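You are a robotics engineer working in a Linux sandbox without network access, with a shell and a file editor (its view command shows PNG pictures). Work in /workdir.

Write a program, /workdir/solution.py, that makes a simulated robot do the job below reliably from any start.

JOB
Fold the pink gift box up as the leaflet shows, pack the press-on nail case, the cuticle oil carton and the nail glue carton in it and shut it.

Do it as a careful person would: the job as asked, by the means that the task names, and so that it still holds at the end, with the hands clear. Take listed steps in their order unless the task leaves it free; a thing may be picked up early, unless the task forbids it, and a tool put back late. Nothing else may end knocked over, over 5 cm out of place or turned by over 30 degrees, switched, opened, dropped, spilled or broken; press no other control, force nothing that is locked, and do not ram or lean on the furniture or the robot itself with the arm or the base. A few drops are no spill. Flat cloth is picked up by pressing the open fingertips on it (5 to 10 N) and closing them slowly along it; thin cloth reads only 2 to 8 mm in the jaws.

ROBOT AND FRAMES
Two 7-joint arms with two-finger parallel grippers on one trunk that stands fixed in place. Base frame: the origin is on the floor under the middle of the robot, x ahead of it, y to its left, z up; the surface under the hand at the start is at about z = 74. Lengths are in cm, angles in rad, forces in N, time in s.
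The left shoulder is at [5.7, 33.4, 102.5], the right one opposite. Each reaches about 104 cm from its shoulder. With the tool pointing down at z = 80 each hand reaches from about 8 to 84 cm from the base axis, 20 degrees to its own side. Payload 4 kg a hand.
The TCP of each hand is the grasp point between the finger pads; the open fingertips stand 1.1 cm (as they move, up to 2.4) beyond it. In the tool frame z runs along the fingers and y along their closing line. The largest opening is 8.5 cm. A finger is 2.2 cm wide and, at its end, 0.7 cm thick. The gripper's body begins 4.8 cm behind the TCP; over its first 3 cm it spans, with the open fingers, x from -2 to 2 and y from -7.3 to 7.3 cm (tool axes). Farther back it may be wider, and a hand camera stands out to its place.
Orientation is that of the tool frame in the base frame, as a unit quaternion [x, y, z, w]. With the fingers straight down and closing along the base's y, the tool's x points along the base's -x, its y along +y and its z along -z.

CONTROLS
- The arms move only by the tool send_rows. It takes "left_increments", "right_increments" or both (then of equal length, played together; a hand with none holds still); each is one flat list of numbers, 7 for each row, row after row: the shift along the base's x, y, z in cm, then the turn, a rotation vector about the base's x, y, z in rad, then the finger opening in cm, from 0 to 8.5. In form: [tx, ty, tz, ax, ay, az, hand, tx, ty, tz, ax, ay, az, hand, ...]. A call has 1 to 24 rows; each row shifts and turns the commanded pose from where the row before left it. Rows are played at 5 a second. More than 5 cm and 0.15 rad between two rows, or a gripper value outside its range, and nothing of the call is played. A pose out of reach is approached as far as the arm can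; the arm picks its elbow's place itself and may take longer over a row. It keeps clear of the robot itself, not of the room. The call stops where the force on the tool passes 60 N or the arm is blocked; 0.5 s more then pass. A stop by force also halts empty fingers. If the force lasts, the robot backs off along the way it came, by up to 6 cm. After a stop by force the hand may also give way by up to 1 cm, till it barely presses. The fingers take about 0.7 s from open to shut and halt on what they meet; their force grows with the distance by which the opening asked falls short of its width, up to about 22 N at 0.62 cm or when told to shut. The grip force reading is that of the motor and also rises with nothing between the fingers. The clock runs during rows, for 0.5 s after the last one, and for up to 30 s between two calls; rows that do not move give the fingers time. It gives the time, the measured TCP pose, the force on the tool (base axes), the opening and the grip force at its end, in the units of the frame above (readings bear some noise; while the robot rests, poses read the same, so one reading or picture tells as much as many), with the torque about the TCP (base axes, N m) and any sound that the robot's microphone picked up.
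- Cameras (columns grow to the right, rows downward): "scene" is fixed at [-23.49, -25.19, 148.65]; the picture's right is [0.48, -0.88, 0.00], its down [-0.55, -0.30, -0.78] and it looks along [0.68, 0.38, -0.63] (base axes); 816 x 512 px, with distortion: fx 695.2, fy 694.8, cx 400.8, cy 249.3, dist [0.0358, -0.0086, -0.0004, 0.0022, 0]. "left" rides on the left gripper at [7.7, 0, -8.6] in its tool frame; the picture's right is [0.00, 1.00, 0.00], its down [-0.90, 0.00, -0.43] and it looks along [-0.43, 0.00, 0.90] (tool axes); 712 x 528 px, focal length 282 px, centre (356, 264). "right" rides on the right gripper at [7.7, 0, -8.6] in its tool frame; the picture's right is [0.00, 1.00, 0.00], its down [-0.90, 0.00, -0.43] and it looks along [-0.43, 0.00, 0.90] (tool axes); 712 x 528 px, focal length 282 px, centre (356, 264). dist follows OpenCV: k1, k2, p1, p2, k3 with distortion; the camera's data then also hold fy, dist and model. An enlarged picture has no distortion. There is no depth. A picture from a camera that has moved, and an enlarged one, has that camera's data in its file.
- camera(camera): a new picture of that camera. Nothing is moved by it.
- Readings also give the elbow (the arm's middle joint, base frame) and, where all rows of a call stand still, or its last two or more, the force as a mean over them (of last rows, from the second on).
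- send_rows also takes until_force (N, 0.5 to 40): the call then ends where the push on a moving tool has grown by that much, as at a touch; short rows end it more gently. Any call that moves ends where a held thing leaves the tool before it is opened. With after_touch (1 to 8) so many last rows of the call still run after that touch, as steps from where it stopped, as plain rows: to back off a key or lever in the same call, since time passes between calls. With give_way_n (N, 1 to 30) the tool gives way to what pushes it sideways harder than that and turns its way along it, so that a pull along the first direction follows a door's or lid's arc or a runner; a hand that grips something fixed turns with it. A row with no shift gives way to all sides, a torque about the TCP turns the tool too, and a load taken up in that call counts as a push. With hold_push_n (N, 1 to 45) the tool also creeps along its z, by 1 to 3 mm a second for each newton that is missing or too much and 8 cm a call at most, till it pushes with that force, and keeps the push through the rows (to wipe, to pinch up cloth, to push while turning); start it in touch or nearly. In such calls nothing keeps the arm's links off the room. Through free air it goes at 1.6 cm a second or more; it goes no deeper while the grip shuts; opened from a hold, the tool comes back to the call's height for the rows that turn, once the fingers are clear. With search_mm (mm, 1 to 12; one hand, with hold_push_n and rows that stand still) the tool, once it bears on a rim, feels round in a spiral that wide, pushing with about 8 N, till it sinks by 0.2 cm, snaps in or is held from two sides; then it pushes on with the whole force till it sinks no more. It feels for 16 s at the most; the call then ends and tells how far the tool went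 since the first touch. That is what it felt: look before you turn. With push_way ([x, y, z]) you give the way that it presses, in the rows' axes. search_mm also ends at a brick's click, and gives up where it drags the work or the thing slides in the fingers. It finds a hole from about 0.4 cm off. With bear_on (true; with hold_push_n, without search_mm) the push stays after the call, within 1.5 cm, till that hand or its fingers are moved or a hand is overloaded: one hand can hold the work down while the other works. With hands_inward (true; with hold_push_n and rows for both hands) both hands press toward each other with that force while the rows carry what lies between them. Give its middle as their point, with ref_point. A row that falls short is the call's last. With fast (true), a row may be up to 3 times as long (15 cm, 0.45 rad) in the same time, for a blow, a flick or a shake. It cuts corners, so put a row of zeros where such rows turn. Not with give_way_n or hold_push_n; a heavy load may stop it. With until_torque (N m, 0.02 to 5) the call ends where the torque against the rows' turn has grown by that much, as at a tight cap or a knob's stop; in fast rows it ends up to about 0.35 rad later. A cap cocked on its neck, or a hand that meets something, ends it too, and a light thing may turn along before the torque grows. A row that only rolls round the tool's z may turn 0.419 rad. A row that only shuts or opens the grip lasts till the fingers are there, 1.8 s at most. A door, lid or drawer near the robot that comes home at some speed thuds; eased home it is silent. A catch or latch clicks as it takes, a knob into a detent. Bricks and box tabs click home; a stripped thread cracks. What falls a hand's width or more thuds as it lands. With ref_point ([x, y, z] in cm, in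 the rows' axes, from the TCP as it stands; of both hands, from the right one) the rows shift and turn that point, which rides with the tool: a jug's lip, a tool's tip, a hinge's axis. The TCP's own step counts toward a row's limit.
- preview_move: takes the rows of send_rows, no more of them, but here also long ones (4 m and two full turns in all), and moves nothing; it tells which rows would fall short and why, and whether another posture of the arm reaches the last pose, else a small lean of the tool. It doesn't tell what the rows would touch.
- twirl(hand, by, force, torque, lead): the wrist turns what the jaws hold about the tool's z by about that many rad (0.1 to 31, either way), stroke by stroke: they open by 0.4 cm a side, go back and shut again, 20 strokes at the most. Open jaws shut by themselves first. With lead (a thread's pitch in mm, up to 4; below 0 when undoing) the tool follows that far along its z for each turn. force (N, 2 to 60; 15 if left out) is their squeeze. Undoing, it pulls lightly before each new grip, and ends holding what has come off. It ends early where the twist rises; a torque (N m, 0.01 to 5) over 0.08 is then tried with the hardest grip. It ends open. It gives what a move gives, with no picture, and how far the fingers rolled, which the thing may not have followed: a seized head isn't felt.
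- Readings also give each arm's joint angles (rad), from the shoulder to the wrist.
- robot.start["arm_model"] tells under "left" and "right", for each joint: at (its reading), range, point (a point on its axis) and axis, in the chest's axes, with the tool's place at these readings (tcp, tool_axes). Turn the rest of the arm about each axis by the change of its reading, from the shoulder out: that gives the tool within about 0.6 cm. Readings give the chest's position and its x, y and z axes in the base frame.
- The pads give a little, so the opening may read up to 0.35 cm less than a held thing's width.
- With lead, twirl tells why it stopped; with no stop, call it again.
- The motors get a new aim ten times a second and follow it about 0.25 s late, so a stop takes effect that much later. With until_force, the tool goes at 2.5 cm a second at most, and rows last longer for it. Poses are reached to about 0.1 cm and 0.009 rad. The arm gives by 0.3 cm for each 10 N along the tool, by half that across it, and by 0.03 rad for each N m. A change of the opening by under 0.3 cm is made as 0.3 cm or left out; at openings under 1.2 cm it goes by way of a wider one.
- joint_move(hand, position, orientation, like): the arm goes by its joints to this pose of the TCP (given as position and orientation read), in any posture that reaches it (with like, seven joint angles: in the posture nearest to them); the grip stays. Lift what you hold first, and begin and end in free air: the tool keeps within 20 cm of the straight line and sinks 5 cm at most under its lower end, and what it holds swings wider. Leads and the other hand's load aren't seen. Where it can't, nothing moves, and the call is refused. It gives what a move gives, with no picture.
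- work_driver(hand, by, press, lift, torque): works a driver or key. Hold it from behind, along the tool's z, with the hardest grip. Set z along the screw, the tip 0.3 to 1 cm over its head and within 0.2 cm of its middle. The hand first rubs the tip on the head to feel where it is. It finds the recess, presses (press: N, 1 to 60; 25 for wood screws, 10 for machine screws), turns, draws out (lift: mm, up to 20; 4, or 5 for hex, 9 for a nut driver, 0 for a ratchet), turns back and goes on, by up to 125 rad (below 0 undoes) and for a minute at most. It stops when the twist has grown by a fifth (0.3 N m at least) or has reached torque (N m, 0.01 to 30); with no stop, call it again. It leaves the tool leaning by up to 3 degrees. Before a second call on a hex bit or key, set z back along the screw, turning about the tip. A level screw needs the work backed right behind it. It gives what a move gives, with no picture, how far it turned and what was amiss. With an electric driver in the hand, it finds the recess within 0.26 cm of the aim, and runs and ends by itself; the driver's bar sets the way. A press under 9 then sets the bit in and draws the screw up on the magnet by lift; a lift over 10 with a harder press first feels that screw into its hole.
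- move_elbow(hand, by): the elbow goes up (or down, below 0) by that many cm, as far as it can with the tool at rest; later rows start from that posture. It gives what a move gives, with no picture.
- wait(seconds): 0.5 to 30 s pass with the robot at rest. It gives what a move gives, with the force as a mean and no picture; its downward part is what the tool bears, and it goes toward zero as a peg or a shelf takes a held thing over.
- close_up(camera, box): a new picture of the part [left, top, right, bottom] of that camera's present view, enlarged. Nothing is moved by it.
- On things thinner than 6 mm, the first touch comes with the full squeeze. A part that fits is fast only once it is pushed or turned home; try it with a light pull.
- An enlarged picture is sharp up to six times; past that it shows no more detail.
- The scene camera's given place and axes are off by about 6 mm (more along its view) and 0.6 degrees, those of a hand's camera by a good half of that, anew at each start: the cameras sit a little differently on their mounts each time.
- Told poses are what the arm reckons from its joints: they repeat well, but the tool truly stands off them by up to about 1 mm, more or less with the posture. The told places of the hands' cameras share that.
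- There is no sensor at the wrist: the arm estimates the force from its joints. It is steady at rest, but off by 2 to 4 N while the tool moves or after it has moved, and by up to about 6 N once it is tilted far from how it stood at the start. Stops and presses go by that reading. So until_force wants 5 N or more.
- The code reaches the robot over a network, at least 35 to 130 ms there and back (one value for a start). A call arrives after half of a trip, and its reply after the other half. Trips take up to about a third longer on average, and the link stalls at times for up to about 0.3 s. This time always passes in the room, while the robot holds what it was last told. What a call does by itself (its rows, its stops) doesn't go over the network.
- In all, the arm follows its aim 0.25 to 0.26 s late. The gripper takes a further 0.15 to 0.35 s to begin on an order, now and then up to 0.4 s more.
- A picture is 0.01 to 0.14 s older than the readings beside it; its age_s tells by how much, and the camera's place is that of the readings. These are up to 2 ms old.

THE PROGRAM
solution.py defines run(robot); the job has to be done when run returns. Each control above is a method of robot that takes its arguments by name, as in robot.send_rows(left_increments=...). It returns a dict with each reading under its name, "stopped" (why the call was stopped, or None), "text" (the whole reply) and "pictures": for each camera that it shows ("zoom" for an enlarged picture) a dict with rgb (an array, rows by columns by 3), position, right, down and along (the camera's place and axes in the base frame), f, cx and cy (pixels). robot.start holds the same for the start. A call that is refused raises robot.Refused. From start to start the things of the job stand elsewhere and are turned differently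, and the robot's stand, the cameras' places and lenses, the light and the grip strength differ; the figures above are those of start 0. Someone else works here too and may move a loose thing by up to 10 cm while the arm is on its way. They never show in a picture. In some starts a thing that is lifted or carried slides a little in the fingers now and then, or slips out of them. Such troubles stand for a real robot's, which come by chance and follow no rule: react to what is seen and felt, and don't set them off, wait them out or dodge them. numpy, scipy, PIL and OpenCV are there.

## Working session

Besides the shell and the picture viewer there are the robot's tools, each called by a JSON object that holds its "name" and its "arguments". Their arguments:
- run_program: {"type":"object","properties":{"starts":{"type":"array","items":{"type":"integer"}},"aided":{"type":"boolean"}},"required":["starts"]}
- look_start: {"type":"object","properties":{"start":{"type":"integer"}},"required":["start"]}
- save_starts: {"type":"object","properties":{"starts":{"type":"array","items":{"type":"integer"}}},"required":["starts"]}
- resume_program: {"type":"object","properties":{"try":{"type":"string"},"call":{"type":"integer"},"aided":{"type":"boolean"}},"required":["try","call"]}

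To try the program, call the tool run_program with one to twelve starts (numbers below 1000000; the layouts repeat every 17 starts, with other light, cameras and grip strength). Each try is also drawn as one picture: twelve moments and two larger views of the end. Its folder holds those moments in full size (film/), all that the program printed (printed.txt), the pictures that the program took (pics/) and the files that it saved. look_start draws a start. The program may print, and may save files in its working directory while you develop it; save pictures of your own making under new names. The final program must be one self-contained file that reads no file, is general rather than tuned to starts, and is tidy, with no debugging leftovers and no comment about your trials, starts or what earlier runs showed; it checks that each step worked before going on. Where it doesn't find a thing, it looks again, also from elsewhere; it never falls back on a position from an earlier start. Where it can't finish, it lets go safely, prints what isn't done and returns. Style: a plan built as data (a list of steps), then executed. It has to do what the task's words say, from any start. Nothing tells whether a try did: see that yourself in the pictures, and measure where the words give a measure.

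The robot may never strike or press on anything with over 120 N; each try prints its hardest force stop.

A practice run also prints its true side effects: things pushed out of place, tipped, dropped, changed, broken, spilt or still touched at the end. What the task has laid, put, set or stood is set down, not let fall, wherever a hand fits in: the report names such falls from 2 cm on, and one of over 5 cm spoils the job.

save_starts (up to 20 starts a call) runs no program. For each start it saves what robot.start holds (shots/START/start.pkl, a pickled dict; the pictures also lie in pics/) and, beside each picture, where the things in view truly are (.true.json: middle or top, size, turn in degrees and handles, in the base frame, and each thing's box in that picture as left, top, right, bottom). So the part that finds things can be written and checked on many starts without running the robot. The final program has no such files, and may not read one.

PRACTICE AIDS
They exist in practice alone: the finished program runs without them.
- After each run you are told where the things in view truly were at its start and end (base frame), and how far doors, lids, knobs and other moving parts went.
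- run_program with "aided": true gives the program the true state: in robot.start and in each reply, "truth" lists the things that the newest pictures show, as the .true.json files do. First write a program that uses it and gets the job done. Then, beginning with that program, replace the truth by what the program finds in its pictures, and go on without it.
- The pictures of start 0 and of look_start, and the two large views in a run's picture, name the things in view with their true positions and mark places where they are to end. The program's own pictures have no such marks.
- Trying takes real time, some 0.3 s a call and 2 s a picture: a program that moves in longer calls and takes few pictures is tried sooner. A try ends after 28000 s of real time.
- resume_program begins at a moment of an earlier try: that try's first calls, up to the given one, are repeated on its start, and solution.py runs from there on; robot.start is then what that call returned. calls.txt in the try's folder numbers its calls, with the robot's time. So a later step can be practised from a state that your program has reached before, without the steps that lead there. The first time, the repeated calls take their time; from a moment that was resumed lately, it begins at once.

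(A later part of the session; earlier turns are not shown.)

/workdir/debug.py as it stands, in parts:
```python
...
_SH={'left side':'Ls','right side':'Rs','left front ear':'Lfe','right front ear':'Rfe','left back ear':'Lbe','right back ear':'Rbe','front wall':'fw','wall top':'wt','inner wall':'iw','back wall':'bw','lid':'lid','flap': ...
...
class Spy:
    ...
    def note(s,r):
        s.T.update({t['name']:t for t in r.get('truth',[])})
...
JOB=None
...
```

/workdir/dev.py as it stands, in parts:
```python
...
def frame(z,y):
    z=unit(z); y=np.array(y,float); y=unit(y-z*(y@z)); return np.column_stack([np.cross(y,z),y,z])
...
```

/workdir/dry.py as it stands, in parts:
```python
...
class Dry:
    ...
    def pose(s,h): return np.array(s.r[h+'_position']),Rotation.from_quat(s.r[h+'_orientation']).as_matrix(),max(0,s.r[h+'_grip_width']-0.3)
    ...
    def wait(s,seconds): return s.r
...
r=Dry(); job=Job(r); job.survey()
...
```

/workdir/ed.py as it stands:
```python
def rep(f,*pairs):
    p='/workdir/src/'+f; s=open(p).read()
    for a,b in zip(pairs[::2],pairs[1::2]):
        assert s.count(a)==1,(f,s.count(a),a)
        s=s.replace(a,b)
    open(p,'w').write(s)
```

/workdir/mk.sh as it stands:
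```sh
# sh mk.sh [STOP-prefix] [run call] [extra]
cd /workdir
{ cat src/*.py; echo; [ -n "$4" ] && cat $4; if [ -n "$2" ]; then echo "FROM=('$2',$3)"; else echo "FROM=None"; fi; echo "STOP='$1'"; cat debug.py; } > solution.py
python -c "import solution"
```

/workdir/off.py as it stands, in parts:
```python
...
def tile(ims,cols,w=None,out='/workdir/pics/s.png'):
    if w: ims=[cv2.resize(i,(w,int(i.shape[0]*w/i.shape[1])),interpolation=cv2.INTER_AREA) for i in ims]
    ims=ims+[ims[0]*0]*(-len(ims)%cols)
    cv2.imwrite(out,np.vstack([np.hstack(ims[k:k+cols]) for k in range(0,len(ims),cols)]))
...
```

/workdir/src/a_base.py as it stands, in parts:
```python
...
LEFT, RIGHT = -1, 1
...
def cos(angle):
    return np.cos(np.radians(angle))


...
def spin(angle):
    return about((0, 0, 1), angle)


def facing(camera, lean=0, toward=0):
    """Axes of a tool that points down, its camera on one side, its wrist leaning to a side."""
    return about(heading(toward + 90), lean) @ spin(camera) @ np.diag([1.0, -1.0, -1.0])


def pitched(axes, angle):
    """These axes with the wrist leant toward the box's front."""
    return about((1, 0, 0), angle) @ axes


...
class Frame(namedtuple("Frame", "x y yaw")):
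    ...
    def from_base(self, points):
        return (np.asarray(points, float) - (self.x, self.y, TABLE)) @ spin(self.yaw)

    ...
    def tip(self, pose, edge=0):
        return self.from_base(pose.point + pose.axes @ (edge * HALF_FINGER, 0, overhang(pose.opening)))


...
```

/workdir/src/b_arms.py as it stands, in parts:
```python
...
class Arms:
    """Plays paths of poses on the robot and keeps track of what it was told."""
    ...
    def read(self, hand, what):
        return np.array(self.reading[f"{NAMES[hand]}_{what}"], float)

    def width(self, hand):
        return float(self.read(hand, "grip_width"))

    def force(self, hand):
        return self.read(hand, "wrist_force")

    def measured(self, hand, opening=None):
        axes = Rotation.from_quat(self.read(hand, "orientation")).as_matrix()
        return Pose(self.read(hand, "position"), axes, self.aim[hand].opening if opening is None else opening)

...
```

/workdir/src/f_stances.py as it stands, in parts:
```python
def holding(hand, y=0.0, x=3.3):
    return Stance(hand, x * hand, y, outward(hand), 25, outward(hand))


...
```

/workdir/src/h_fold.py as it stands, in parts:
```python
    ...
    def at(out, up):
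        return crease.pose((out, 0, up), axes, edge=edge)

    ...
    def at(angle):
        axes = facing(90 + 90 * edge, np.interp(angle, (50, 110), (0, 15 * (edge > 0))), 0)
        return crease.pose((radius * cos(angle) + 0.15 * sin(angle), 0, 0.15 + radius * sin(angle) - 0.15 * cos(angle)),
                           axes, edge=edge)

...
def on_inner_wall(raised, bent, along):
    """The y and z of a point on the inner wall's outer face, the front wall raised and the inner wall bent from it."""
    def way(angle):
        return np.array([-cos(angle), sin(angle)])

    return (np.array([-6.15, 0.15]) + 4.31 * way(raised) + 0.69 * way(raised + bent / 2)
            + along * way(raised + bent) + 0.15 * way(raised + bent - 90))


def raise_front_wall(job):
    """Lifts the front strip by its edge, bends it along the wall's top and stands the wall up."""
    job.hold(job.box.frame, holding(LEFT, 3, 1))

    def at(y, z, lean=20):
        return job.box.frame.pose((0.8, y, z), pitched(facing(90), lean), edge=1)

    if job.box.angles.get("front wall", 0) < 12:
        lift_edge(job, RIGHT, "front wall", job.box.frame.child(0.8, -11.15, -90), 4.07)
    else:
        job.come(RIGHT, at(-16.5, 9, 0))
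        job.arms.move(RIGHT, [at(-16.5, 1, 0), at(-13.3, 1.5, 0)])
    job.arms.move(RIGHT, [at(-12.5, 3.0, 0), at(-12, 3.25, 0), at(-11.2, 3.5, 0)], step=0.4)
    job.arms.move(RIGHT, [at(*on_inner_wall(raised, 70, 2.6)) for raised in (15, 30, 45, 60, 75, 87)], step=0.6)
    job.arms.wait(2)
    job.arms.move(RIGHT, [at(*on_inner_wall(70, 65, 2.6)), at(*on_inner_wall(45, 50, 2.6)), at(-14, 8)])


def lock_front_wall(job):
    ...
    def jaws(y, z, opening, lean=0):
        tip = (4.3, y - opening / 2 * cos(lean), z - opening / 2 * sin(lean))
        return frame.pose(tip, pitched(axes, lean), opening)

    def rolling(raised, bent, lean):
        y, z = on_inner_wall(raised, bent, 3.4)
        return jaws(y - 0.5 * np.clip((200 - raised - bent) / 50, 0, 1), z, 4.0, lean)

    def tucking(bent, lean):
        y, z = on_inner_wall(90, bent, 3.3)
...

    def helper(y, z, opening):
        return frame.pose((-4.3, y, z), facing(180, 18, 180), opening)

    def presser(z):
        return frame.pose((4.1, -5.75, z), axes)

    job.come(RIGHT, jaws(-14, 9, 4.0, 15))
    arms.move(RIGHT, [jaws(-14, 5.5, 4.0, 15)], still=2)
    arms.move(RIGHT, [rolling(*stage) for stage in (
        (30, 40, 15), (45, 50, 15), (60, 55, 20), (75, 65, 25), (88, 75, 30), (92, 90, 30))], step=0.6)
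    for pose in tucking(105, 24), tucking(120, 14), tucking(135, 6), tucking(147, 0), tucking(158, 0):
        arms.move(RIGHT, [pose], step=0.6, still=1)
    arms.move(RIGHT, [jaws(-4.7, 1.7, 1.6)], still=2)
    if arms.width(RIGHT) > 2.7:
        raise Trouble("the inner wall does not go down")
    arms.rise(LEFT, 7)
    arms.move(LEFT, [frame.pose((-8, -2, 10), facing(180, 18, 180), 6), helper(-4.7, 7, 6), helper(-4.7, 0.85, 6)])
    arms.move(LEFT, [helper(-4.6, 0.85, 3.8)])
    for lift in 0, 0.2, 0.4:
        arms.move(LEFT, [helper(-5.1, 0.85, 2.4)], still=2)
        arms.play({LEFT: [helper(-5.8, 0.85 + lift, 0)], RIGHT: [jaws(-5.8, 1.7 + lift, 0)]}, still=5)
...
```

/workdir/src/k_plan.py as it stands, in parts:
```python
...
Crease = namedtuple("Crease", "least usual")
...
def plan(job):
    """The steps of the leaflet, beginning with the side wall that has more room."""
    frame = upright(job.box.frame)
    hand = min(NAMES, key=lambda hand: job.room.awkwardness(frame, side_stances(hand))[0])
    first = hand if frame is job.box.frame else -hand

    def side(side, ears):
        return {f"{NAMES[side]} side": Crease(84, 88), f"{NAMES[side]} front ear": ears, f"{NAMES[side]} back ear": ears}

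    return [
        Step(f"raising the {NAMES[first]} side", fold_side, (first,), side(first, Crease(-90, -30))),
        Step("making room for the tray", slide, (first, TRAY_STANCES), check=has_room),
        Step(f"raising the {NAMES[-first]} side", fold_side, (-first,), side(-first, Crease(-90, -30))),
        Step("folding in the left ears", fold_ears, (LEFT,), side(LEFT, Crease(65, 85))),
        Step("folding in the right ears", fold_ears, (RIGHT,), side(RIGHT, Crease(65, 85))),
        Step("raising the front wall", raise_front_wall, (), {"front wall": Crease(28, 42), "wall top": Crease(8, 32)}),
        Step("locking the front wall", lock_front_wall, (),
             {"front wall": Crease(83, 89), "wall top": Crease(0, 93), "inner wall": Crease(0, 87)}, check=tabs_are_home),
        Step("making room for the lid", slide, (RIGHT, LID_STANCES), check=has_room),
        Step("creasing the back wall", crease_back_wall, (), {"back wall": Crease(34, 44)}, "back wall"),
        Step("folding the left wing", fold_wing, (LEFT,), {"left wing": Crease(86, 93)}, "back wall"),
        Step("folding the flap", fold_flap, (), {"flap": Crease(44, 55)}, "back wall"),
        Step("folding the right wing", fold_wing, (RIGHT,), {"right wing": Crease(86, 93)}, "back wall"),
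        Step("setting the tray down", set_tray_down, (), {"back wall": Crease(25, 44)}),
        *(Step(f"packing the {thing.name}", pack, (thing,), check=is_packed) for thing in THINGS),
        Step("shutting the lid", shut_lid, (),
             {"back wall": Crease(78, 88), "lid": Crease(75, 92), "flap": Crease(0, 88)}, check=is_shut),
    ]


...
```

{"name": "resume_program", "arguments": {"try": "056_start6", "call": 153, "aided": true}}

```text
start 6: the program ran to its end; ended at 509 s after 107 calls; force stops 0; side effects: none; picture: runs/061_start6/film.png
truly, at the start (base frame, cm): pink gift box middle [41.2, 15.9, 74.1], turned -95.0 degrees; press-on nail case middle [39.8, -12.2, 75.6], turned -122.0 degrees; pink gift box inside top [41.4, 15.9, 74.3], turned -95.0 degrees; cuticle oil carton middle [35.6, -19.0, 75.8], turned 148.0 degrees; nail glue carton middle [32.0, -24.8, 75.6], turned 148.0 degrees; pink gift box left back ear middle [50.3, 25.4, 74.1], turned to 0.0 degrees (shut 90.0, open 0.0); pink gift box left lid wing middle [58.3, 23.8, 74.1], turned to 0.0 degrees (shut 90.0, open 0.0); pink gift box lid middle [57.3, 14.5, 74.1], turned to -0.0 degrees (shut 90.0, open 0.0); pink gift box left side middle [42.1, 26.1, 74.1], turned to 0.0 degrees (shut 90.0, open 0.0); pink gift box back wall middle [49.5, 15.2, 74.1], turned to -0.0 degrees (shut 90.0, open 0.0); pink gift box lid flap middle [64.6, 13.9, 74.1], turned to 0.0 degrees (shut 90.0, open 0.0); gift box leaflet middle [69.1, 48.2, 87.3], turned -96.0 degrees; order board middle [36.0, -18.4, 74.4], turned 148.0 degrees; pink gift box left front ear middle [33.5, 26.8, 74.1], turned to -0.0 degrees (shut 90.0, open 0.0); pink gift box right lid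 wing middle [56.8, 5.3, 74.1], turned to 0.0 degrees (shut 90.0, open 0.0); pink gift box right back ear middle [48.6, 4.9, 74.1], turned to 0.0 degrees (shut 90.0, open 0.0)
truly, at the end (base frame, cm): pink gift box middle [45.6, 10.1, 74.2], turned -83.0 degrees; press-on nail case middle [39.8, -12.2, 75.6], turned -122.0 degrees; pink gift box inside top [45.7, 10.1, 74.3], turned -83.0 degrees; cuticle oil carton middle [35.6, -19.0, 75.8], turned 148.0 degrees; nail glue carton middle [32.0, -24.8, 75.6], turned 148.0 degrees; pink gift box right back ear middle [52.3, 5.2, 76.4], turned to 83.8 degrees (shut 90.0, open 0.0); pink gift box right side middle [46.6, 2.0, 76.3], turned to 88.8 degrees (shut 90.0, open 0.0); pink gift box left back ear middle [50.8, 16.6, 76.4], turned to 84.6 degrees (shut 90.0, open 0.0); pink gift box left side middle [44.5, 18.3, 76.3], turned to 88.8 degrees (shut 90.0, open 0.0); pink gift box right front ear middle [40.5, 3.9, 76.4], turned to 89.5 degrees (shut 90.0, open 0.0); pink gift box left lid wing middle [60.7, 21.4, 74.2], turned to 0.0 degrees (shut 90.0, open 0.0); pink gift box wall top middle [39.8, 9.4, 78.5], turned to 80.7 degrees (shut 90.0, open 0.0); pink gift box right lid wing middle [63.0, 3.0, 74.2], turned to 0.0 degrees (shut 90.0, open 0.0); pink gift box back wall middle [53.8, 11.2, 74.2], turned to -0.2 degrees (shut 90.0, open 0.0); pink gift box inner wall middle [40.1, 9.4, 76.4], turned to 98.2 degrees (shut 90.0, open 0.0); pink gift box front wall middle [39.4, 9.3, 76.3], turned to 89.4 degrees (shut 90.0, open 0.0)
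truly, parts that move: pink gift box left back ear turns from 90 (shut) to 0 (open) degrees: 0 at the start, 0 to 84.8 on the way, 84.6 at the end; pink gift box left lid wing turns from 90 (shut) to 0 (open) degrees: 0 at the start, 0 to 0 on the way, 0 at the end; pink gift box lid turns from 90 (shut) to 0 (open) degrees: -0 at the start, -0.2 to 0.2 on the way, 0.2 at the end; pink gift box left side turns from 90 (shut) to 0 (open) degrees: 0 at the start, 0 to 88.8 on the way, 88.8 at the end; pink gift box back wall turns from 90 (shut) to 0 (open) degrees: -0 at the start, -0.5 to 0.2 on the way, -0.2 at the end; pink gift box lid flap turns from 90 (shut) to 0 (open) degrees: 0 at the start, 0 to 0 on the way, 0 at the end; pink gift box left front ear turns from 90 (shut) to 0 (open) degrees: -0 at the start, -0 to 95.5 on the way, 89.5 at the end; pink gift box right lid wing turns from 90 (shut) to 0 (open) degrees: 0 at the start, 0 to 0 on the way, 0 at the end
roll fw84 wt12 iw34 Ls85 Rs83 R[ 4.25 -6.9   6.65] w4.03 F[ 1. -2.  5.]
roll fw82 wt13 iw43 Ls85 Rs83 R[ 4.06 -5.41  5.75] w4.39 F[-1. -9. 15.]
roll fw83 wt12 iw44 Ls85 Rs83 R[ 4.1  -4.83  4.49] w4.56 F[ -1. -14.  14.]
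roll fw82 wt13 iw44 Ls85 Rs83 R[ 4.03 -4.79  3.99] w4.61 F[ -0. -10.  11.]
roll fw81 wt17 iw52 Ls85 Rs83 R[ 4.09 -4.81  3.56] w4.15 F[-2. -9. 13.]
roll fw82 wt16 iw60 Ls85 Rs83 R[ 4.09 -4.82  3.34] w4.03 F[-1. -7. 18.]
roll fw85 wt16 iw66 Ls85 Rs83 R[ 4.06 -4.76  3.11] w4.03 F[-2. -3. 17.]
roll fw81 wt15 iw74 Ls85 Rs83 R[ 4.11 -5.04  2.8 ] w4.08 F[-1. -2. 18.]
locking the front wall: the inner wall does not go down
locking the front wall: not done yet
roll fw72 wt10 iw66 Ls85 Rs84 R[ 4.23 -6.92  6.47] w4.01 F[-0. -1.  2.]
roll fw87 wt10 iw73 Ls85 Rs84 R[ 4.27 -4.92  5.21] w4.03 F[ 1. -3.  5.]
roll fw91 wt13 iw83 Ls85 Rs84 R[ 4.15 -4.58  4.19] w4.13 F[ 2. -6.  8.]
roll fw91 wt15 iw92 Ls85 Rs84 R[ 4.2  -4.48  3.67] w4.08 F[-0. -4.  4.]
roll fw91 wt17 iw105 Ls85 Rs84 R[ 4.21 -4.53  3.15] w3.55 F[ 0. -3.  5.]
roll fw90 wt17 iw118 Ls85 Rs84 R[ 4.22 -4.76  2.73] w3.07 F[-2. -2.  6.]
roll fw90 wt21 iw121 Ls85 Rs85 R[ 4.22 -4.87  2.56] w2.76 F[-0. -3. 10.]
roll fw90 wt26 iw125 Ls86 Rs86 R[ 4.22 -5.08  2.3 ] w2.33 F[ 2. -3. 11.]
#228 locking the front wall: Ls=89/89 Rs=89/85 Lfe=90/85 Rfe=90/84 Lbe=85/88 Rbe=84/84 fw=89/89 wt=81/94 iw=98/87 err[ 0.05 -0.07]-0 @46,10,-83 g((2.8), 212) F(32, 190) 220:click, click
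calls 228 t 508 real 103
```

```bash
cd /workdir; ls runs/061_start6/pics | head -30; cat off.py | tail -30
```

```text
189_right.json
189_right.png
195_right.json
195_right.png
204_scene.json
204_scene.png
205_left.json
205_left.png
207_scene.json
207_scene.png
208_left.json
208_left.png
210_scene.json
210_scene.png
211_left.json
211_left.png
213_scene.json
213_scene.png
214_left.json
214_left.png
216_scene.json
216_scene.png
217_left.json
217_left.png
219_scene.json
219_scene.png
220_left.json
220_left.png
222_scene.json
222_scene.png
def draw(v,shape=None):
    im=np.clip(v.rgb*190,0,255).astype(np.uint8)[...,::-1].copy(); im[~v.seen]//=2
    if shape is not None:
        for o in v.outlines(shape): cv2.polylines(im,[np.int32(o*16)],True,(0,160,0),1,cv2.LINE_AA,4)
    return im
def tile(ims,cols,w=None,out='/workdir/pics/s.png'):
    if w: ims=[cv2.resize(i,(w,int(i.shape[0]*w/i.shape[1])),interpolation=cv2.INTER_AREA) for i in ims]
    ims=ims+[ims[0]*0]*(-len(ims)%cols)
    cv2.imwrite(out,np.vstack([np.hstack(ims[k:k+cols]) for k in range(0,len(ims),cols)]))
import json
from PIL import Image
class FakeArms(Arms):
    def __init__(s,reading,aim): s.reading=reading; s.aim={h:Pose(*a) for h,a in aim.items()}
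def load(run):
    d=glob.glob(f'/workdir/runs/{run}*')[0]; D=pickle.load(open(d+'/dbg.pkl','rb')); D['dir']=d
    files=sorted(f for f in glob.glob(d+'/pics/*.png') if not f.split('/')[-1].startswith('000') and ('left' in f or 'right' in f))
    files.sort(key=lambda f:int(f.split('/')[-1].split('_')[0]))
    for m,f in zip(D['views'][::-1],files[::-1]): m['file']=f
    return D
def getview(m,err=None):
    p=json.load(open(m['file'][:-4]+'.json')); p['rgb']=np.array(Image.open(m['file']).convert('RGB'))
    c=Camera(); c.error=m['err'] if err is None else err
    return View(c,p,FakeArms(m['reading'],m['aim']),m['hand'])
def getbox(m): return Box(Frame(*m['box'][0]),m['box'][1],m['box'][2])
TN={'flap':'lid flap','left wing':'left lid wing','right wing':'right lid wing'}
def truebox(m):
    T=m['truth']; A={k:T['pink gift box '+TN.get(k,k)]['now'] for k in PANELS if 'pink gift box '+TN.get(k,k) in T}; b=T['pink gift box']
    if b['tilt']<20: return Box(Frame(*b['centre'][:2],b['yaw']),A,'floor')
    c=np.array(T['pink gift box back wall']['pivot'])-spin(b['yaw'])@[0,6.15,0]
    return Box(Frame(*c[:2],b['yaw']),A,'back wall')
```

```bash
cd /workdir; python - <<'EOF'
import cv2,numpy as np
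P='runs/061_start6/pics/'
ims=[]
for n in (204,207,210):
    a=cv2.imread(P+f'{n}_scene.png'); b=cv2.imread(P+f'{n+1}_left.png')
    ims.append(np.vstack([cv2.resize(a[170:330,380:580],(480,384),interpolation=cv2.INTER_CUBIC),cv2.resize(b[100:528,0:712],(480,288))]))
cv2.imwrite('pics/s.png',np.hstack(ims))
EOF
```

```text
(no output)
```

View /workdir/pics/s.png

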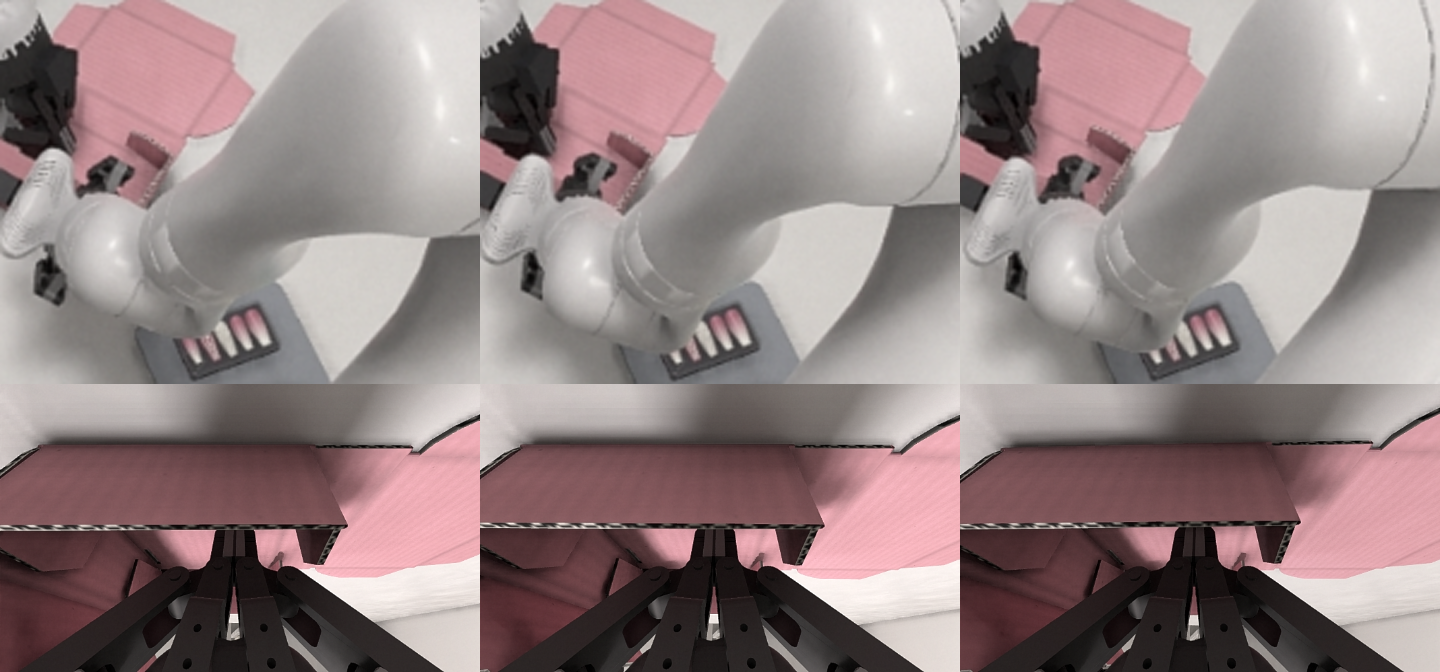

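```bash
cd /workdir; cat > exp.py <<'EOF'
_move=Arms.move
def pr():
    s=JOB.arms.robot; r=s.r.camera(camera='right'); s.note(r); F=JOB.box.frame; A=JOB.arms
    T=s.T; print(' '.join(f"{_SH[k]}{T['pink gift box '+k]['now']:.0f}{F.from_base(T['pink gift box '+k]['centre'])[1:]}" for k in ('front wall','wall top','inner wall')),'box',F.from_base(T['pink gift box']['centre'])[:2],f"R{F.tip(A.measured(RIGHT,A.width(RIGHT)))} w{A.width(RIGHT)} F{np.round(spin(-F.yaw)@A.force(RIGHT))}")
def move(self,hand,path,**o):
    if hand==RIGHT and o.get('step')==0.6:
        for i,p in enumerate(path):
            _move(self,hand,[p],**o); pr()
        raise SystemExit
    else: return _move(self,hand,path,**o)
Arms.move=move
EOF
sh mk.sh 'making room for the lid' 056_start6 153 exp.py
```

```text
(no output)
```

{"name": "resume_program", "arguments": {"try": "056_start6", "call": 153, "aided": true}}

```text
start 6: the program ran to its end; ended at 396 s after 21 calls; force stops 0; side effects: nail box is still touched; nail box front is still touched; nail box inner is still touched; picture: runs/062_start6/film.png
truly, at the start (base frame, cm): pink gift box middle [41.2, 15.9, 74.1], turned -95.0 degrees; press-on nail case middle [39.8, -12.2, 75.6], turned -122.0 degrees; pink gift box inside top [41.4, 15.9, 74.3], turned -95.0 degrees; cuticle oil carton middle [35.6, -19.0, 75.8], turned 148.0 degrees; nail glue carton middle [32.0, -24.8, 75.6], turned 148.0 degrees; pink gift box left back ear middle [50.3, 25.4, 74.1], turned to 0.0 degrees (shut 90.0, open 0.0); pink gift box left lid wing middle [58.3, 23.8, 74.1], turned to 0.0 degrees (shut 90.0, open 0.0); pink gift box lid middle [57.3, 14.5, 74.1], turned to -0.0 degrees (shut 90.0, open 0.0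); pink gift box left side middle [42.1, 26.1, 74.1], turned to 0.0 degrees (shut 90.0, open 0.0); pink gift box back wall middle [49.5, 15.2, 74.1], turned to -0.0 degrees (shut 90.0, open 0.0); pink gift box lid flap middle [64.6, 13.9, 74.1], turned to 0.0 degrees (shut 90.0, open 0.0); gift box leaflet middle [69.1, 48.2, 87.3], turned -96.0 degrees; order board middle [36.0, -18.4, 74.4], turned 148.0 degrees; pink gift box left front ear middle [33.5, 26.8, 74.1], turned to -0.0 degrees (shut 90.0, open 0.0); pink gift box right lid wing middle [56.8, 5.3, 74.1], turned to 0.0 degrees (shut 90.0, open 0.0); pink gift box right back ear middle [48.6, 4.9, 74.1], turned to 0.0 degrees (shut 90.0, open 0.0)
truly, at the end (base frame, cm): pink gift box middle [45.3, 10.4, 74.1], turned -82.0 degrees; press-on nail case middle [39.8, -12.2, 75.6], turned -122.0 degrees; pink gift box inside top [45.4, 10.4, 74.3], turned -82.0 degrees; cuticle oil carton middle [35.6, -19.0, 75.8], turned 148.0 degrees; pink gift box right front ear middle [40.2, 4.0, 76.6], turned to 88.3 degrees (shut 90.0, open 0.0); pink gift box left back ear middle [50.5, 17.1, 76.5], turned to 84.8 degrees (shut 90.0, open 0.0); pink gift box wall top middle [38.7, 9.5, 78.8], turned to 11.3 degrees (shut 90.0, open 0.0); pink gift box inner wall middle [40.2, 9.7, 80.6], turned to 42.2 degrees (shut 90.0, open 0.0); pink gift box front wall middle [38.9, 9.6, 76.3], turned to 83.1 degrees (shut 90.0, open 0.0); pink gift box left side middle [44.1, 18.7, 76.3], turned to 85.3 degrees (shut 90.0, open 0.0); pink gift box back wall middle [53.5, 11.5, 74.1], turned to 0.2 degrees (shut 90.0, open 0.0); pink gift box right side middle [46.4, 2.1, 76.3], turned to 83.0 degrees (shut 90.0, open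 0.0); pink gift box left front ear middle [38.7, 15.2, 76.5], turned to 88.6 degrees (shut 90.0, open 0.0); pink gift box right back ear middle [52.1, 5.3, 76.6], turned to 83.9 degrees (shut 90.0, open 0.0); pink gift box lid middle [61.2, 12.6, 74.2], turned to -0.1 degrees (shut 90.0, open 0.0); pink gift box left lid wing middle [60.3, 21.8, 74.2], turned to 0.0 degrees (shut 90.0, open 0.0)
truly, parts that move: pink gift box left back ear turns from 90 (shut) to 0 (open) degrees: 0 at the start, 0 to 84.8 on the way, 84.8 at the end; pink gift box left lid wing turns from 90 (shut) to 0 (open) degrees: 0 at the start, 0 to 0 on the way, 0 at the end; pink gift box lid turns from 90 (shut) to 0 (open) degrees: -0 at the start, -0.2 to -0 on the way, -0.1 at the end; pink gift box left side turns from 90 (shut) to 0 (open) degrees: 0 at the start, 0 to 86.4 on the way, 85.3 at the end; pink gift box back wall turns from 90 (shut) to 0 (open) degrees: -0 at the start, -0 to 0.2 on the way, 0.2 at the end; pink gift box lid flap turns from 90 (shut) to 0 (open) degrees: 0 at the start, 0 to 0 on the way, 0 at the end; pink gift box left front ear turns from 90 (shut) to 0 (open) degrees: -0 at the start, -0 to 88.6 on the way, 88.6 at the end; pink gift box right lid wing turns from 90 (shut) to 0 (open) degrees: 0 at the start, 0 to 0 on the way, -0 at the end
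fw43[-7.82  1.6 ] wt8[-9.63  3.4 ] iw26[-10.34   5.7 ] box [-0.07 -0.08] R[  4.3  -14.07   5.39] w4.01 F[-0. -0.  1.]
fw58[-7.32  2.  ] wt8[-8.63  4.1 ] iw26[-8.63  6.6 ] box [-0.07 -0.08] R[  4.3  -11.75   6.73] w4.01 F[ 0. -2. -0.]
fw71[-6.91  2.2 ] wt10[-7.72  4.6 ] iw30[-7.01  6.9 ] box [-0.07 -0.08] R[ 4.3  -9.5   7.02] w4.01 F[ 1. -1.  2.]
fw83[-6.52  2.3 ] wt13[-6.71  4.8 ] iw35[-5.31  6.7 ] box [-0.07 -0.08] R[ 4.29 -7.    6.57] w4.03 F[ 2. -3.  4.]
fw82[-6.52  2.3 ] wt13[-6.71  4.8 ] iw42[-5.11  6.5 ] box [-0.06  0.02] R[ 4.04 -5.45  5.76] w4.39 F[  1. -10.  14.]
fw83[-6.13  2.3 ] wt11[-6.34  4.8 ] iw42[-4.82  6.6 ] box [-0.03  0.32] R[ 4.09 -4.92  4.37] w4.56 F[ -0. -14.  15.]
#168 locking the front wall: Ls=85/89 Rs=83/85 Lfe=89/85 Rfe=88/84 Lbe=85/88 Rbe=84/84 fw=83/40 wt=11/35 iw=42/0 err[-0.03  0.32]2 @45,10,-84 g((5.4), 168) F(32, 158)
calls 168 t 396 real 19
```

```bash
cd /workdir; python - <<'EOF'
from off import *
fs=sorted(glob.glob('runs/062_start6/pics/*_right.png'))[-6:]
tile([cv2.imread(f)[150:528,130:590] for f in fs],3)
EOF
```

```text
(no output)
```

View /workdir/pics/s.png

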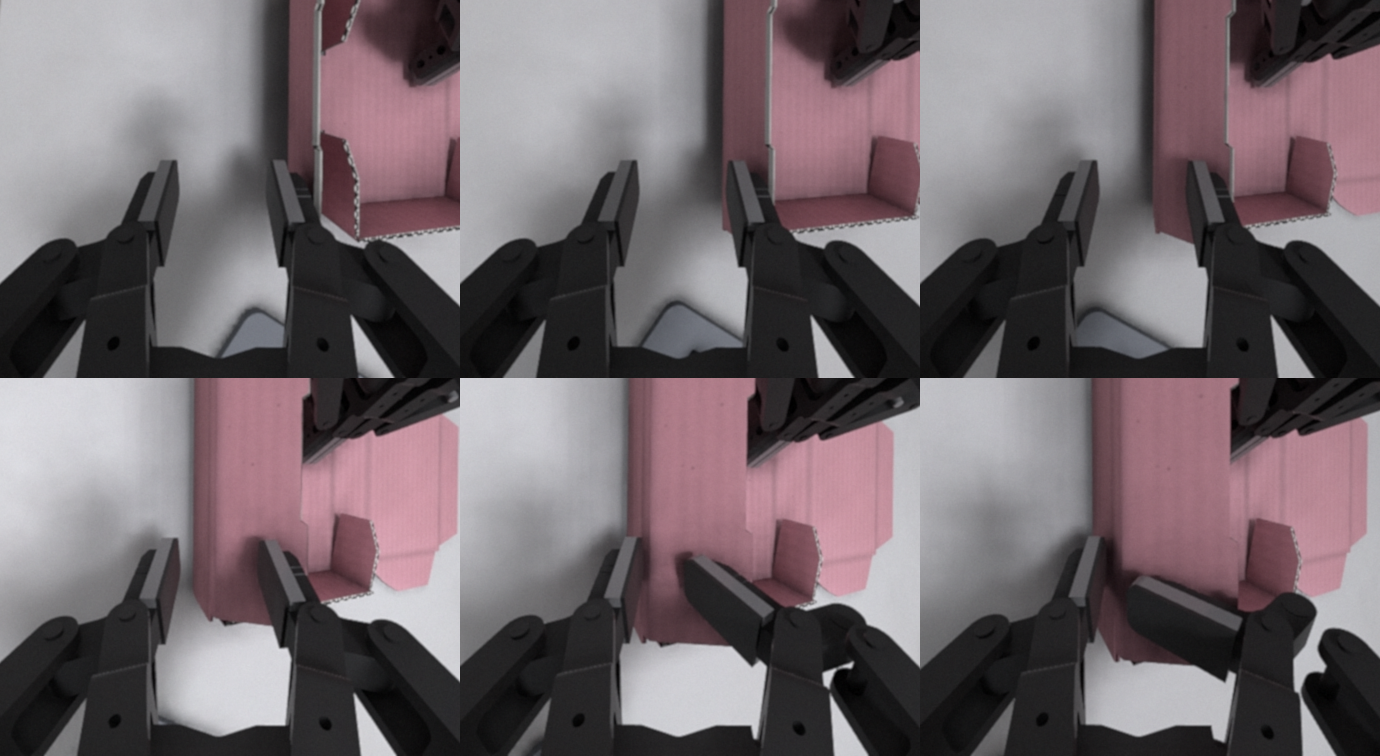

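```bash
cd /workdir; python - <<'EOF'
from ed import rep
s=open('src/h_fold.py').read()
a=s.index('    def rolling('); b=s.index('    def helper(')
s=s[:a]+'''    def rolling(raised, bent, lean):
        y, z = on_inner_wall(raised, bent, 3.4)
        return jaws(y, z, (y + 6.1) / cos(lean) if bent > 90 else 4.0, lean)

'''+s[b:]
a=s.index('    arms.move(RIGHT, [rolling(*stage)'); b=s.index('    arms.move(RIGHT, [jaws(-4.7, 1.7, 1.6)]')
s=s[:a]+'''    arms.move(RIGHT, [rolling(*stage) for stage in (
        (25, 48, 15), (45, 48, 15), (60, 48, 20), (75, 50, 25), (87, 58, 30), (90, 75, 30), (90, 90, 30))], step=0.6)
    for bent, lean in (105, 24), (120, 14), (135, 6), (147, 0), (158, 0):
        arms.move(RIGHT, [rolling(90, bent, lean)], step=0.6, still=1)
'''+s[b:]
open('src/h_fold.py','w').write(s)
rep('h_fold.py','way(raised + bent / 2)','way(raised + bent / 4)',
'''    def at(y, z, lean=20):
        return job.box.frame.pose((0.8, y, z), pitched(facing(90), lean), edge=1)
''','''    def at(y, z, lean=20):
        return job.box.frame.pose((0.8, y, z), pitched(facing(90, lean / 2, 0), lean), edge=1)
''',
'''    job.arms.move(RIGHT, [at(*on_inner_wall(raised, 70, 2.6)) for raised in (15, 30, 45, 60, 75, 87)], step=0.6)
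    job.arms.wait(2)
    job.arms.move(RIGHT, [at(*on_inner_wall(70, 65, 2.6)), at(*on_inner_wall(45, 50, 2.6)), at(-14, 8)])
''','''    job.arms.move(RIGHT, [at(*on_inner_wall(raised, 70, 2.6)) for raised in (15, 30, 45, 60, 75, 87)]
                  + [at(*on_inner_wall(88, bent, 2.9), 15) for bent in (82, 94, 104)], step=0.6)
    job.arms.wait(2)
    job.arms.move(RIGHT, [at(*on_inner_wall(*stage, 2.6)) for stage in ((85, 80), (70, 65), (45, 55))] + [at(-14, 8)])
''')
rep('k_plan.py','"wall top": Crease(8, 32)','"wall top": Crease(8, 50)')
rep('h_fold.py','holding(LEFT, 3, 1))','holding(LEFT, 3, 1.5))')
EOF
python dry.py | grep front
cat > exp.py <<'EOF'
_move=Arms.move
def pr():
    s=JOB.arms.robot; r=s.r.camera(camera='right'); s.note(r); F=JOB.box.frame; A=JOB.arms
    T=s.T; print(' '.join(f"{_SH[k]}{T['pink gift box '+k]['now']:.0f}" for k in ('front wall','wall top','inner wall','left side','right side')),f"R{np.round(F.tip(A.measured(RIGHT,A.width(RIGHT)))[1:],1)} w{A.width(RIGHT)} F{np.round(spin(-F.yaw)@A.force(RIGHT))[1:]}")
def move(self,hand,path,**o):
    if hand==RIGHT and o.get('step')==0.6:
        for i,p in enumerate(path):
            _move(self,hand,[p],**o)
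            if len(path)==1 or len(path)-i<5: pr()
    else: return _move(self,hand,path,**o)
Arms.move=move
EOF
sh mk.sh 'making room for the lid' 058_start10 129 exp.py
```

```text
raising the front wall (1.2, 'job.arms.move(RIGHT, [at(*on_inner_wall(raised, 70', 'L[-1.9 -6.3 -7.2] R[ 2.3 -5.2 -2. ]') 130
locking the front wall (2.2, 'arms.rise(hand, 10)', 'L[-5.4 -1.7 -8.3] R[11.3 -0.6 -6.8]') 167
```

{"name": "resume_program", "arguments": {"try": "058_start10", "call": 129, "aided": true}}

```text
start 10: the program ran to its end; ended at 730 s after 265 calls; force stops 0; side effects: none; picture: runs/063_start10/film.png
truly, at the start (base frame, cm): pink gift box middle [42.5, 5.5, 74.1], turned -71.0 degrees; press-on nail case middle [37.1, -17.9, 75.6], turned -4.0 degrees; pink gift box inside top [42.6, 5.6, 74.3], turned -71.0 degrees; cuticle oil carton middle [45.1, -18.5, 75.8], turned -94.0 degrees; nail glue carton middle [51.9, -19.0, 75.6], turned -94.0 degrees; pink gift box left lid wing middle [55.0, 19.6, 74.1], turned to 0.0 degrees (shut 90.0, open 0.0); pink gift box left back ear middle [46.9, 17.9, 74.1], turned to 0.0 degrees (shut 90.0, open 0.0); pink gift box lid middle [57.7, 10.7, 74.1], turned to -0.0 degrees (shut 90.0, open 0.0); pink gift box back wall middle [50.3, 8.2, 74.1], turned to -0.0 degrees (shut 90.0, open 0.0); order board middle [44.3, -18.4, 74.4], turned -94.0 degrees; pink gift box left side middle [39.1, 15.3, 74.1], turned to 0.0 degrees (shut 90.0, open 0.0); pink gift box lid flap middle [64.7, 13.1, 74.1], turned to 0.0 degrees (shut 90.0, open 0.0); pink gift box right lid wing middle [61.0, 2.0, 74.1], turned to 0.0 degrees (shut 90.0, open 0.0); pink gift box right back ear middle [53.6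, -1.5, 74.1], turned to 0.0 degrees (shut 90.0, open 0.0); pink gift box left front ear middle [31.1, 12.5, 74.1], turned to -0.0 degrees (shut 90.0, open 0.0); pink gift box right side middle [45.8, -4.3, 74.1], turned to 0.0 degrees (shut 90.0, open 0.0)
truly, at the end (base frame, cm): pink gift box middle [41.4, 6.3, 74.1], turned -99.0 degrees; press-on nail case middle [37.1, -17.9, 75.6], turned -4.0 degrees; pink gift box inside top [41.6, 6.3, 74.3], turned -99.0 degrees; cuticle oil carton middle [45.1, -18.5, 75.8], turned -94.0 degrees; nail glue carton middle [51.9, -19.0, 75.6], turned -94.0 degrees; pink gift box left back ear middle [48.3, 11.0, 76.3], turned to 83.4 degrees (shut 90.0, open 0.0); pink gift box left side middle [42.7, 14.4, 76.3], turned to 90.3 degrees (shut 90.0, open 0.0); pink gift box right back ear middle [46.5, -0.3, 76.3], turned to 83.2 degrees (shut 90.0, open 0.0); pink gift box right side middle [40.1, -1.8, 76.3], turned to 89.4 degrees (shut 90.0, open 0.0); pink gift box right lid wing middle [56.1, -5.4, 74.2], turned to 0.0 degrees (shut 90.0, open 0.0); order board middle [44.3, -18.4, 74.4], turned -94.0 degrees; pink gift box left front ear middle [36.4, 12.6, 76.3], turned to 87.4 degrees (shut 90.0, open 0.0); pink gift box inner wall middle [34.9, 7.4, 78.9], turned to 55.4 degrees (shut 90.0, open 0.0); pink gift box left lid wing middle [59.0, 12.9, 74.2], turned to 0.0 degrees (shut 90.0, open 0.0); pink gift box back wall middle [49.6, 5.0, 74.2], turned to 0.1 degrees (shut 90.0, open 0.0); pink gift box wall top middle [32.8, 7.7, 77.9], turned to 54.0 degrees (shut 90.0, open 0.0)
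truly, parts that move: pink gift box left lid wing turns from 90 (shut) to 0 (open) degrees: 0 at the start, 0 to 0 on the way, 0 at the end; pink gift box left back ear turns from 90 (shut) to 0 (open) degrees: 0 at the start, 0 to 84 on the way, 83.4 at the end; pink gift box lid turns from 90 (shut) to 0 (open) degrees: -0 at the start, -0.2 to -0 on the way, -0.1 at the end; pink gift box back wall turns from 90 (shut) to 0 (open) degrees: -0 at the start, -0 to 0.3 on the way, 0.1 at the end; pink gift box left side turns from 90 (shut) to 0 (open) degrees: 0 at the start, 0 to 90.6 on the way, 90.3 at the end; pink gift box lid flap turns from 90 (shut) to 0 (open) degrees: 0 at the start, 0 to 0.2 on the way, 0.2 at the end; pink gift box right lid wing turns from 90 (shut) to 0 (open) degrees: 0 at the start, 0 to 0 on the way, 0 at the end; pink gift box right back ear turns from 90 (shut) to 0 (open) degrees: 0 at the start, 0 to 83.8 on the way, 83.2 at the end
fw86 wt83 iw36 Ls90 Rs90 R[-4.3  3.4] w3.75 F[-2.  7.]
fw86 wt86 iw46 Ls90 Rs90 R[-4.2  3. ] w3.05 F[1. 6.]
fw86 wt84 iw55 Ls90 Rs90 R[-4.3  2.7] w2.69 F[5. 4.]
fw86 wt85 iw55 Ls90 Rs90 R[-4.3  2.6] w2.69 F[7. 8.]
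locking the front wall: not done yet
fw52 wt54 iw55 Ls90 Rs89 R[-7.3  7.1] w4.0 F[-2. -1.]
fw55 wt56 iw55 Ls90 Rs89 R[-5.3  6.3] w4.0 F[-1. -0.]
fw63 wt66 iw54 Ls90 Rs91 R[-4.5  5.4] w4.12 F[-5.  5.]
fw64 wt66 iw54 Ls91 Rs91 R[-4.4  4.6] w4.23 F[-5.  6.]
fw64 wt66 iw54 Ls91 Rs91 R[-4.4  3.9] w4.23 F[-4.  6.]
fw62 wt63 iw58 Ls90 Rs90 R[-4.4  3.4] w3.64 F[-2.  6.]
fw62 wt56 iw66 Ls90 Rs90 R[-4.3  3. ] w3.16 F[4. 9.]
fw62 wt54 iw68 Ls90 Rs90 R[-4.3  2.9] w3.05 F[ 4. 10.]
fw62 wt53 iw69 Ls90 Rs90 R[-4.3  2.9] w3.05 F[ 7. 16.]
locking the front wall: the inner wall does not go down
locking the front wall: not done yet
fw52 wt54 iw55 Ls90 Rs89 R[-7.3  7. ] w4.0 F[-1. -3.]
fw54 wt60 iw56 Ls90 Rs89 R[-5.3  6.2] w4.0 F[-2. -1.]
fw62 wt66 iw55 Ls90 Rs90 R[-4.6  5.3] w4.17 F[-6.  4.]
fw62 wt66 iw55 Ls90 Rs90 R[-4.4  4.5] w4.28 F[-5.  4.]
fw62 wt66 iw55 Ls90 Rs90 R[-4.4  3.8] w4.28 F[-4.  5.]
fw61 wt65 iw56 Ls90 Rs90 R[-4.4  3.3] w3.75 F[-3.  3.]
fw61 wt59 iw63 Ls90 Rs90 R[-4.3  2.9] w3.11 F[-0.  7.]
fw61 wt56 iw67 Ls90 Rs90 R[-4.4  2.8] w3.11 F[ 1. 12.]
fw61 wt54 iw68 Ls90 Rs90 R[-4.4  2.8] w3.11 F[ 3. 16.]
locking the front wall: the inner wall does not go down
locking the front wall: not done yet
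fw52 wt54 iw55 Ls90 Rs89 R[-7.3  7.1] w4.0 F[-3. -2.]
fw52 wt57 iw56 Ls90 Rs89 R[-5.3  6.3] w4.0 F[-4.  1.]
fw61 wt65 iw56 Ls90 Rs90 R[-4.6  5.5] w4.12 F[-6.  5.]
fw61 wt65 iw56 Ls90 Rs90 R[-4.4  4.6] w4.23 F[-5.  5.]
fw62 wt65 iw56 Ls90 Rs90 R[-4.4  3.9] w4.23 F[-4.  7.]
fw61 wt64 iw57 Ls90 Rs90 R[-4.4  3.4] w3.81 F[-3.  5.]
fw60 wt60 iw62 Ls90 Rs90 R[-4.4  3.1] w3.11 F[-1.  8.]
fw61 wt54 iw68 Ls90 Rs90 R[-4.4  3. ] w2.97 F[ 2. 14.]
fw61 wt53 iw70 Ls90 Rs90 R[-4.4  3. ] w2.97 F[ 5. 18.]
locking the front wall: the inner wall does not go down
locking the front wall: not done yet
#345 locking the front wall: Ls=90/91 Lfe=87/85 Rfe=87/84 fw=52/49 wt=54/72 iw=55/35 err[-0.01 -0.01]0 @41,6,-99 g((2.9), 227) F(32, 318)
Giving up: locking the front wall did not work.
Not done: locking the front wall, making room for the lid, creasing the back wall, folding the left wing, folding the flap, folding the right wing, setting the tray down, packing the press-on nail case, packing the cuticle oil carton, packing the nail glue carton, shutting the lid
calls 345 t 730 real 310
```

```bash
cd /workdir; head -48 runs/063_start10/printed.txt; grep '^#' runs/063_start10/log.txt | cut -c1-150
```

```text
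fw78 wt17 iw60 Ls88 Rs88 R[-4.8  6. ] w0.0 F[-3.  3.]
fw84 wt18 iw62 Ls88 Rs88 R[-4.1  5.7] w0.0 F[-2.  5.]
fw86 wt19 iw62 Ls88 Rs88 R[-3.8  5.7] w0.0 F[-2. 13.]
fw84 wt39 iw71 Ls88 Rs88 R[-3.7  5.2] w0.0 F[-1. 14.]
#161 raising the front wall: Ls=88/91 Rs=88/90 Lfe=85/85 Rfe=85/84 Lbe=84/85 Rbe=84/88 fw=44/42 wt=26/60 iw=36/0 err[ 0.02 -0.07]1 @45,7,-85 g((1.6), 152) F(32, 134)
fw66 wt30 iw41 Ls88 Rs87 R[-7.4  7.1] w4.0 F[-3. -1.]
fw78 wt34 iw40 Ls88 Rs87 R[-5.4  6.4] w4.03 F[-5.  4.]
fw84 wt41 iw36 Ls88 Rs87 R[-5.3  5.5] w4.17 F[-15.  11.]
fw91 wt46 iw44 Ls87 Rs87 R[-4.7  4.5] w4.2 F[-10.   8.]
fw91 wt55 iw57 Ls87 Rs88 R[-4.8  3.9] w4.12 F[-9.  9.]
fw91 wt67 iw62 Ls88 Rs88 R[-4.6  3.4] w3.64 F[-4. 10.]
fw91 wt89 iw58 Ls89 Rs89 R[-4.7  3. ] w3.16 F[-3.  9.]
fw90 wt96 iw58 Ls90 Rs90 R[-4.8  2.8] w3.11 F[-3. 10.]
fw90 wt97 iw57 Ls90 Rs90 R[-4.8  2.8] w3.11 F[-1. 15.]
locking the front wall: the inner wall does not go down
locking the front wall: not done yet
fw52 wt54 iw37 Ls90 Rs89 R[-7.2  7. ] w4.0 F[-2. -2.]
fw57 wt67 iw39 Ls90 Rs89 R[-5.2  6.3] w4.0 F[-4.  3.]
fw73 wt78 iw38 Ls90 Rs92 R[-4.3  5.5] w4.12 F[-3.  7.]
fw81 wt79 iw34 Ls90 Rs92 R[-4.2  4.6] w4.23 F[-2.  7.]
fw83 wt81 iw34 Ls90 Rs90 R[-4.2  3.9] w4.23 F[-2.  8.]
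fw86 wt83 iw36 Ls90 Rs90 R[-4.3  3.4] w3.75 F[-2.  7.]
fw86 wt86 iw46 Ls90 Rs90 R[-4.2  3. ] w3.05 F[1. 6.]
fw86 wt84 iw55 Ls90 Rs90 R[-4.3  2.7] w2.69 F[5. 4.]
fw86 wt85 iw55 Ls90 Rs90 R[-4.3  2.6] w2.69 F[7. 8.]
locking the front wall: not done yet
fw52 wt54 iw55 Ls90 Rs89 R[-7.3  7.1] w4.0 F[-2. -1.]
fw55 wt56 iw55 Ls90 Rs89 R[-5.3  6.3] w4.0 F[-1. -0.]
fw63 wt66 iw54 Ls90 Rs91 R[-4.5  5.4] w4.12 F[-5.  5.]
fw64 wt66 iw54 Ls91 Rs91 R[-4.4  4.6] w4.23 F[-5.  6.]
fw64 wt66 iw54 Ls91 Rs91 R[-4.4  3.9] w4.23 F[-4.  6.]
fw62 wt63 iw58 Ls90 Rs90 R[-4.4  3.4] w3.64 F[-2.  6.]
fw62 wt56 iw66 Ls90 Rs90 R[-4.3  3. ] w3.16 F[4. 9.]
fw62 wt54 iw68 Ls90 Rs90 R[-4.3  2.9] w3.05 F[ 4. 10.]
fw62 wt53 iw69 Ls90 Rs90 R[-4.3  2.9] w3.05 F[ 7. 16.]
locking the front wall: the inner wall does not go down
locking the front wall: not done yet
fw52 wt54 iw55 Ls90 Rs89 R[-7.3  7. ] w4.0 F[-1. -3.]
fw54 wt60 iw56 Ls90 Rs89 R[-5.3  6.2] w4.0 F[-2. -1.]
fw62 wt66 iw55 Ls90 Rs90 R[-4.6  5.3] w4.17 F[-6.  4.]
fw62 wt66 iw55 Ls90 Rs90 R[-4.4  4.5] w4.28 F[-5.  4.]
fw62 wt66 iw55 Ls90 Rs90 R[-4.4  3.8] w4.28 F[-4.  5.]
fw61 wt65 iw56 Ls90 Rs90 R[-4.4  3.3] w3.75 F[-3.  3.]
fw61 wt59 iw63 Ls90 Rs90 R[-4.3  2.9] w3.11 F[-0.  7.]
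fw61 wt56 iw67 Ls90 Rs90 R[-4.4  2.8] w3.11 F[ 1. 12.]
fw61 wt54 iw68 Ls90 Rs90 R[-4.4  2.8] w3.11 F[ 3. 16.]
locking the front wall: the inner wall does not go down
locking the front wall: not done yet
#161 raising the front wall: Ls=88/91 Rs=88/90 Lfe=85/85 Rfe=85/84 Lbe=84/85 Rbe=84/88 fw=44/42 wt=26/60 iw=36/0 err[ 0.02 -0.07]1 @45,7,-85 g((1.6), 
#345 locking the front wall: Ls=90/91 Lfe=87/85 Rfe=87/84 fw=52/49 wt=54/72 iw=55/35 err[-0.01 -0.01]0 @41,6,-99 g((2.9), 227) F(32, 318)
```

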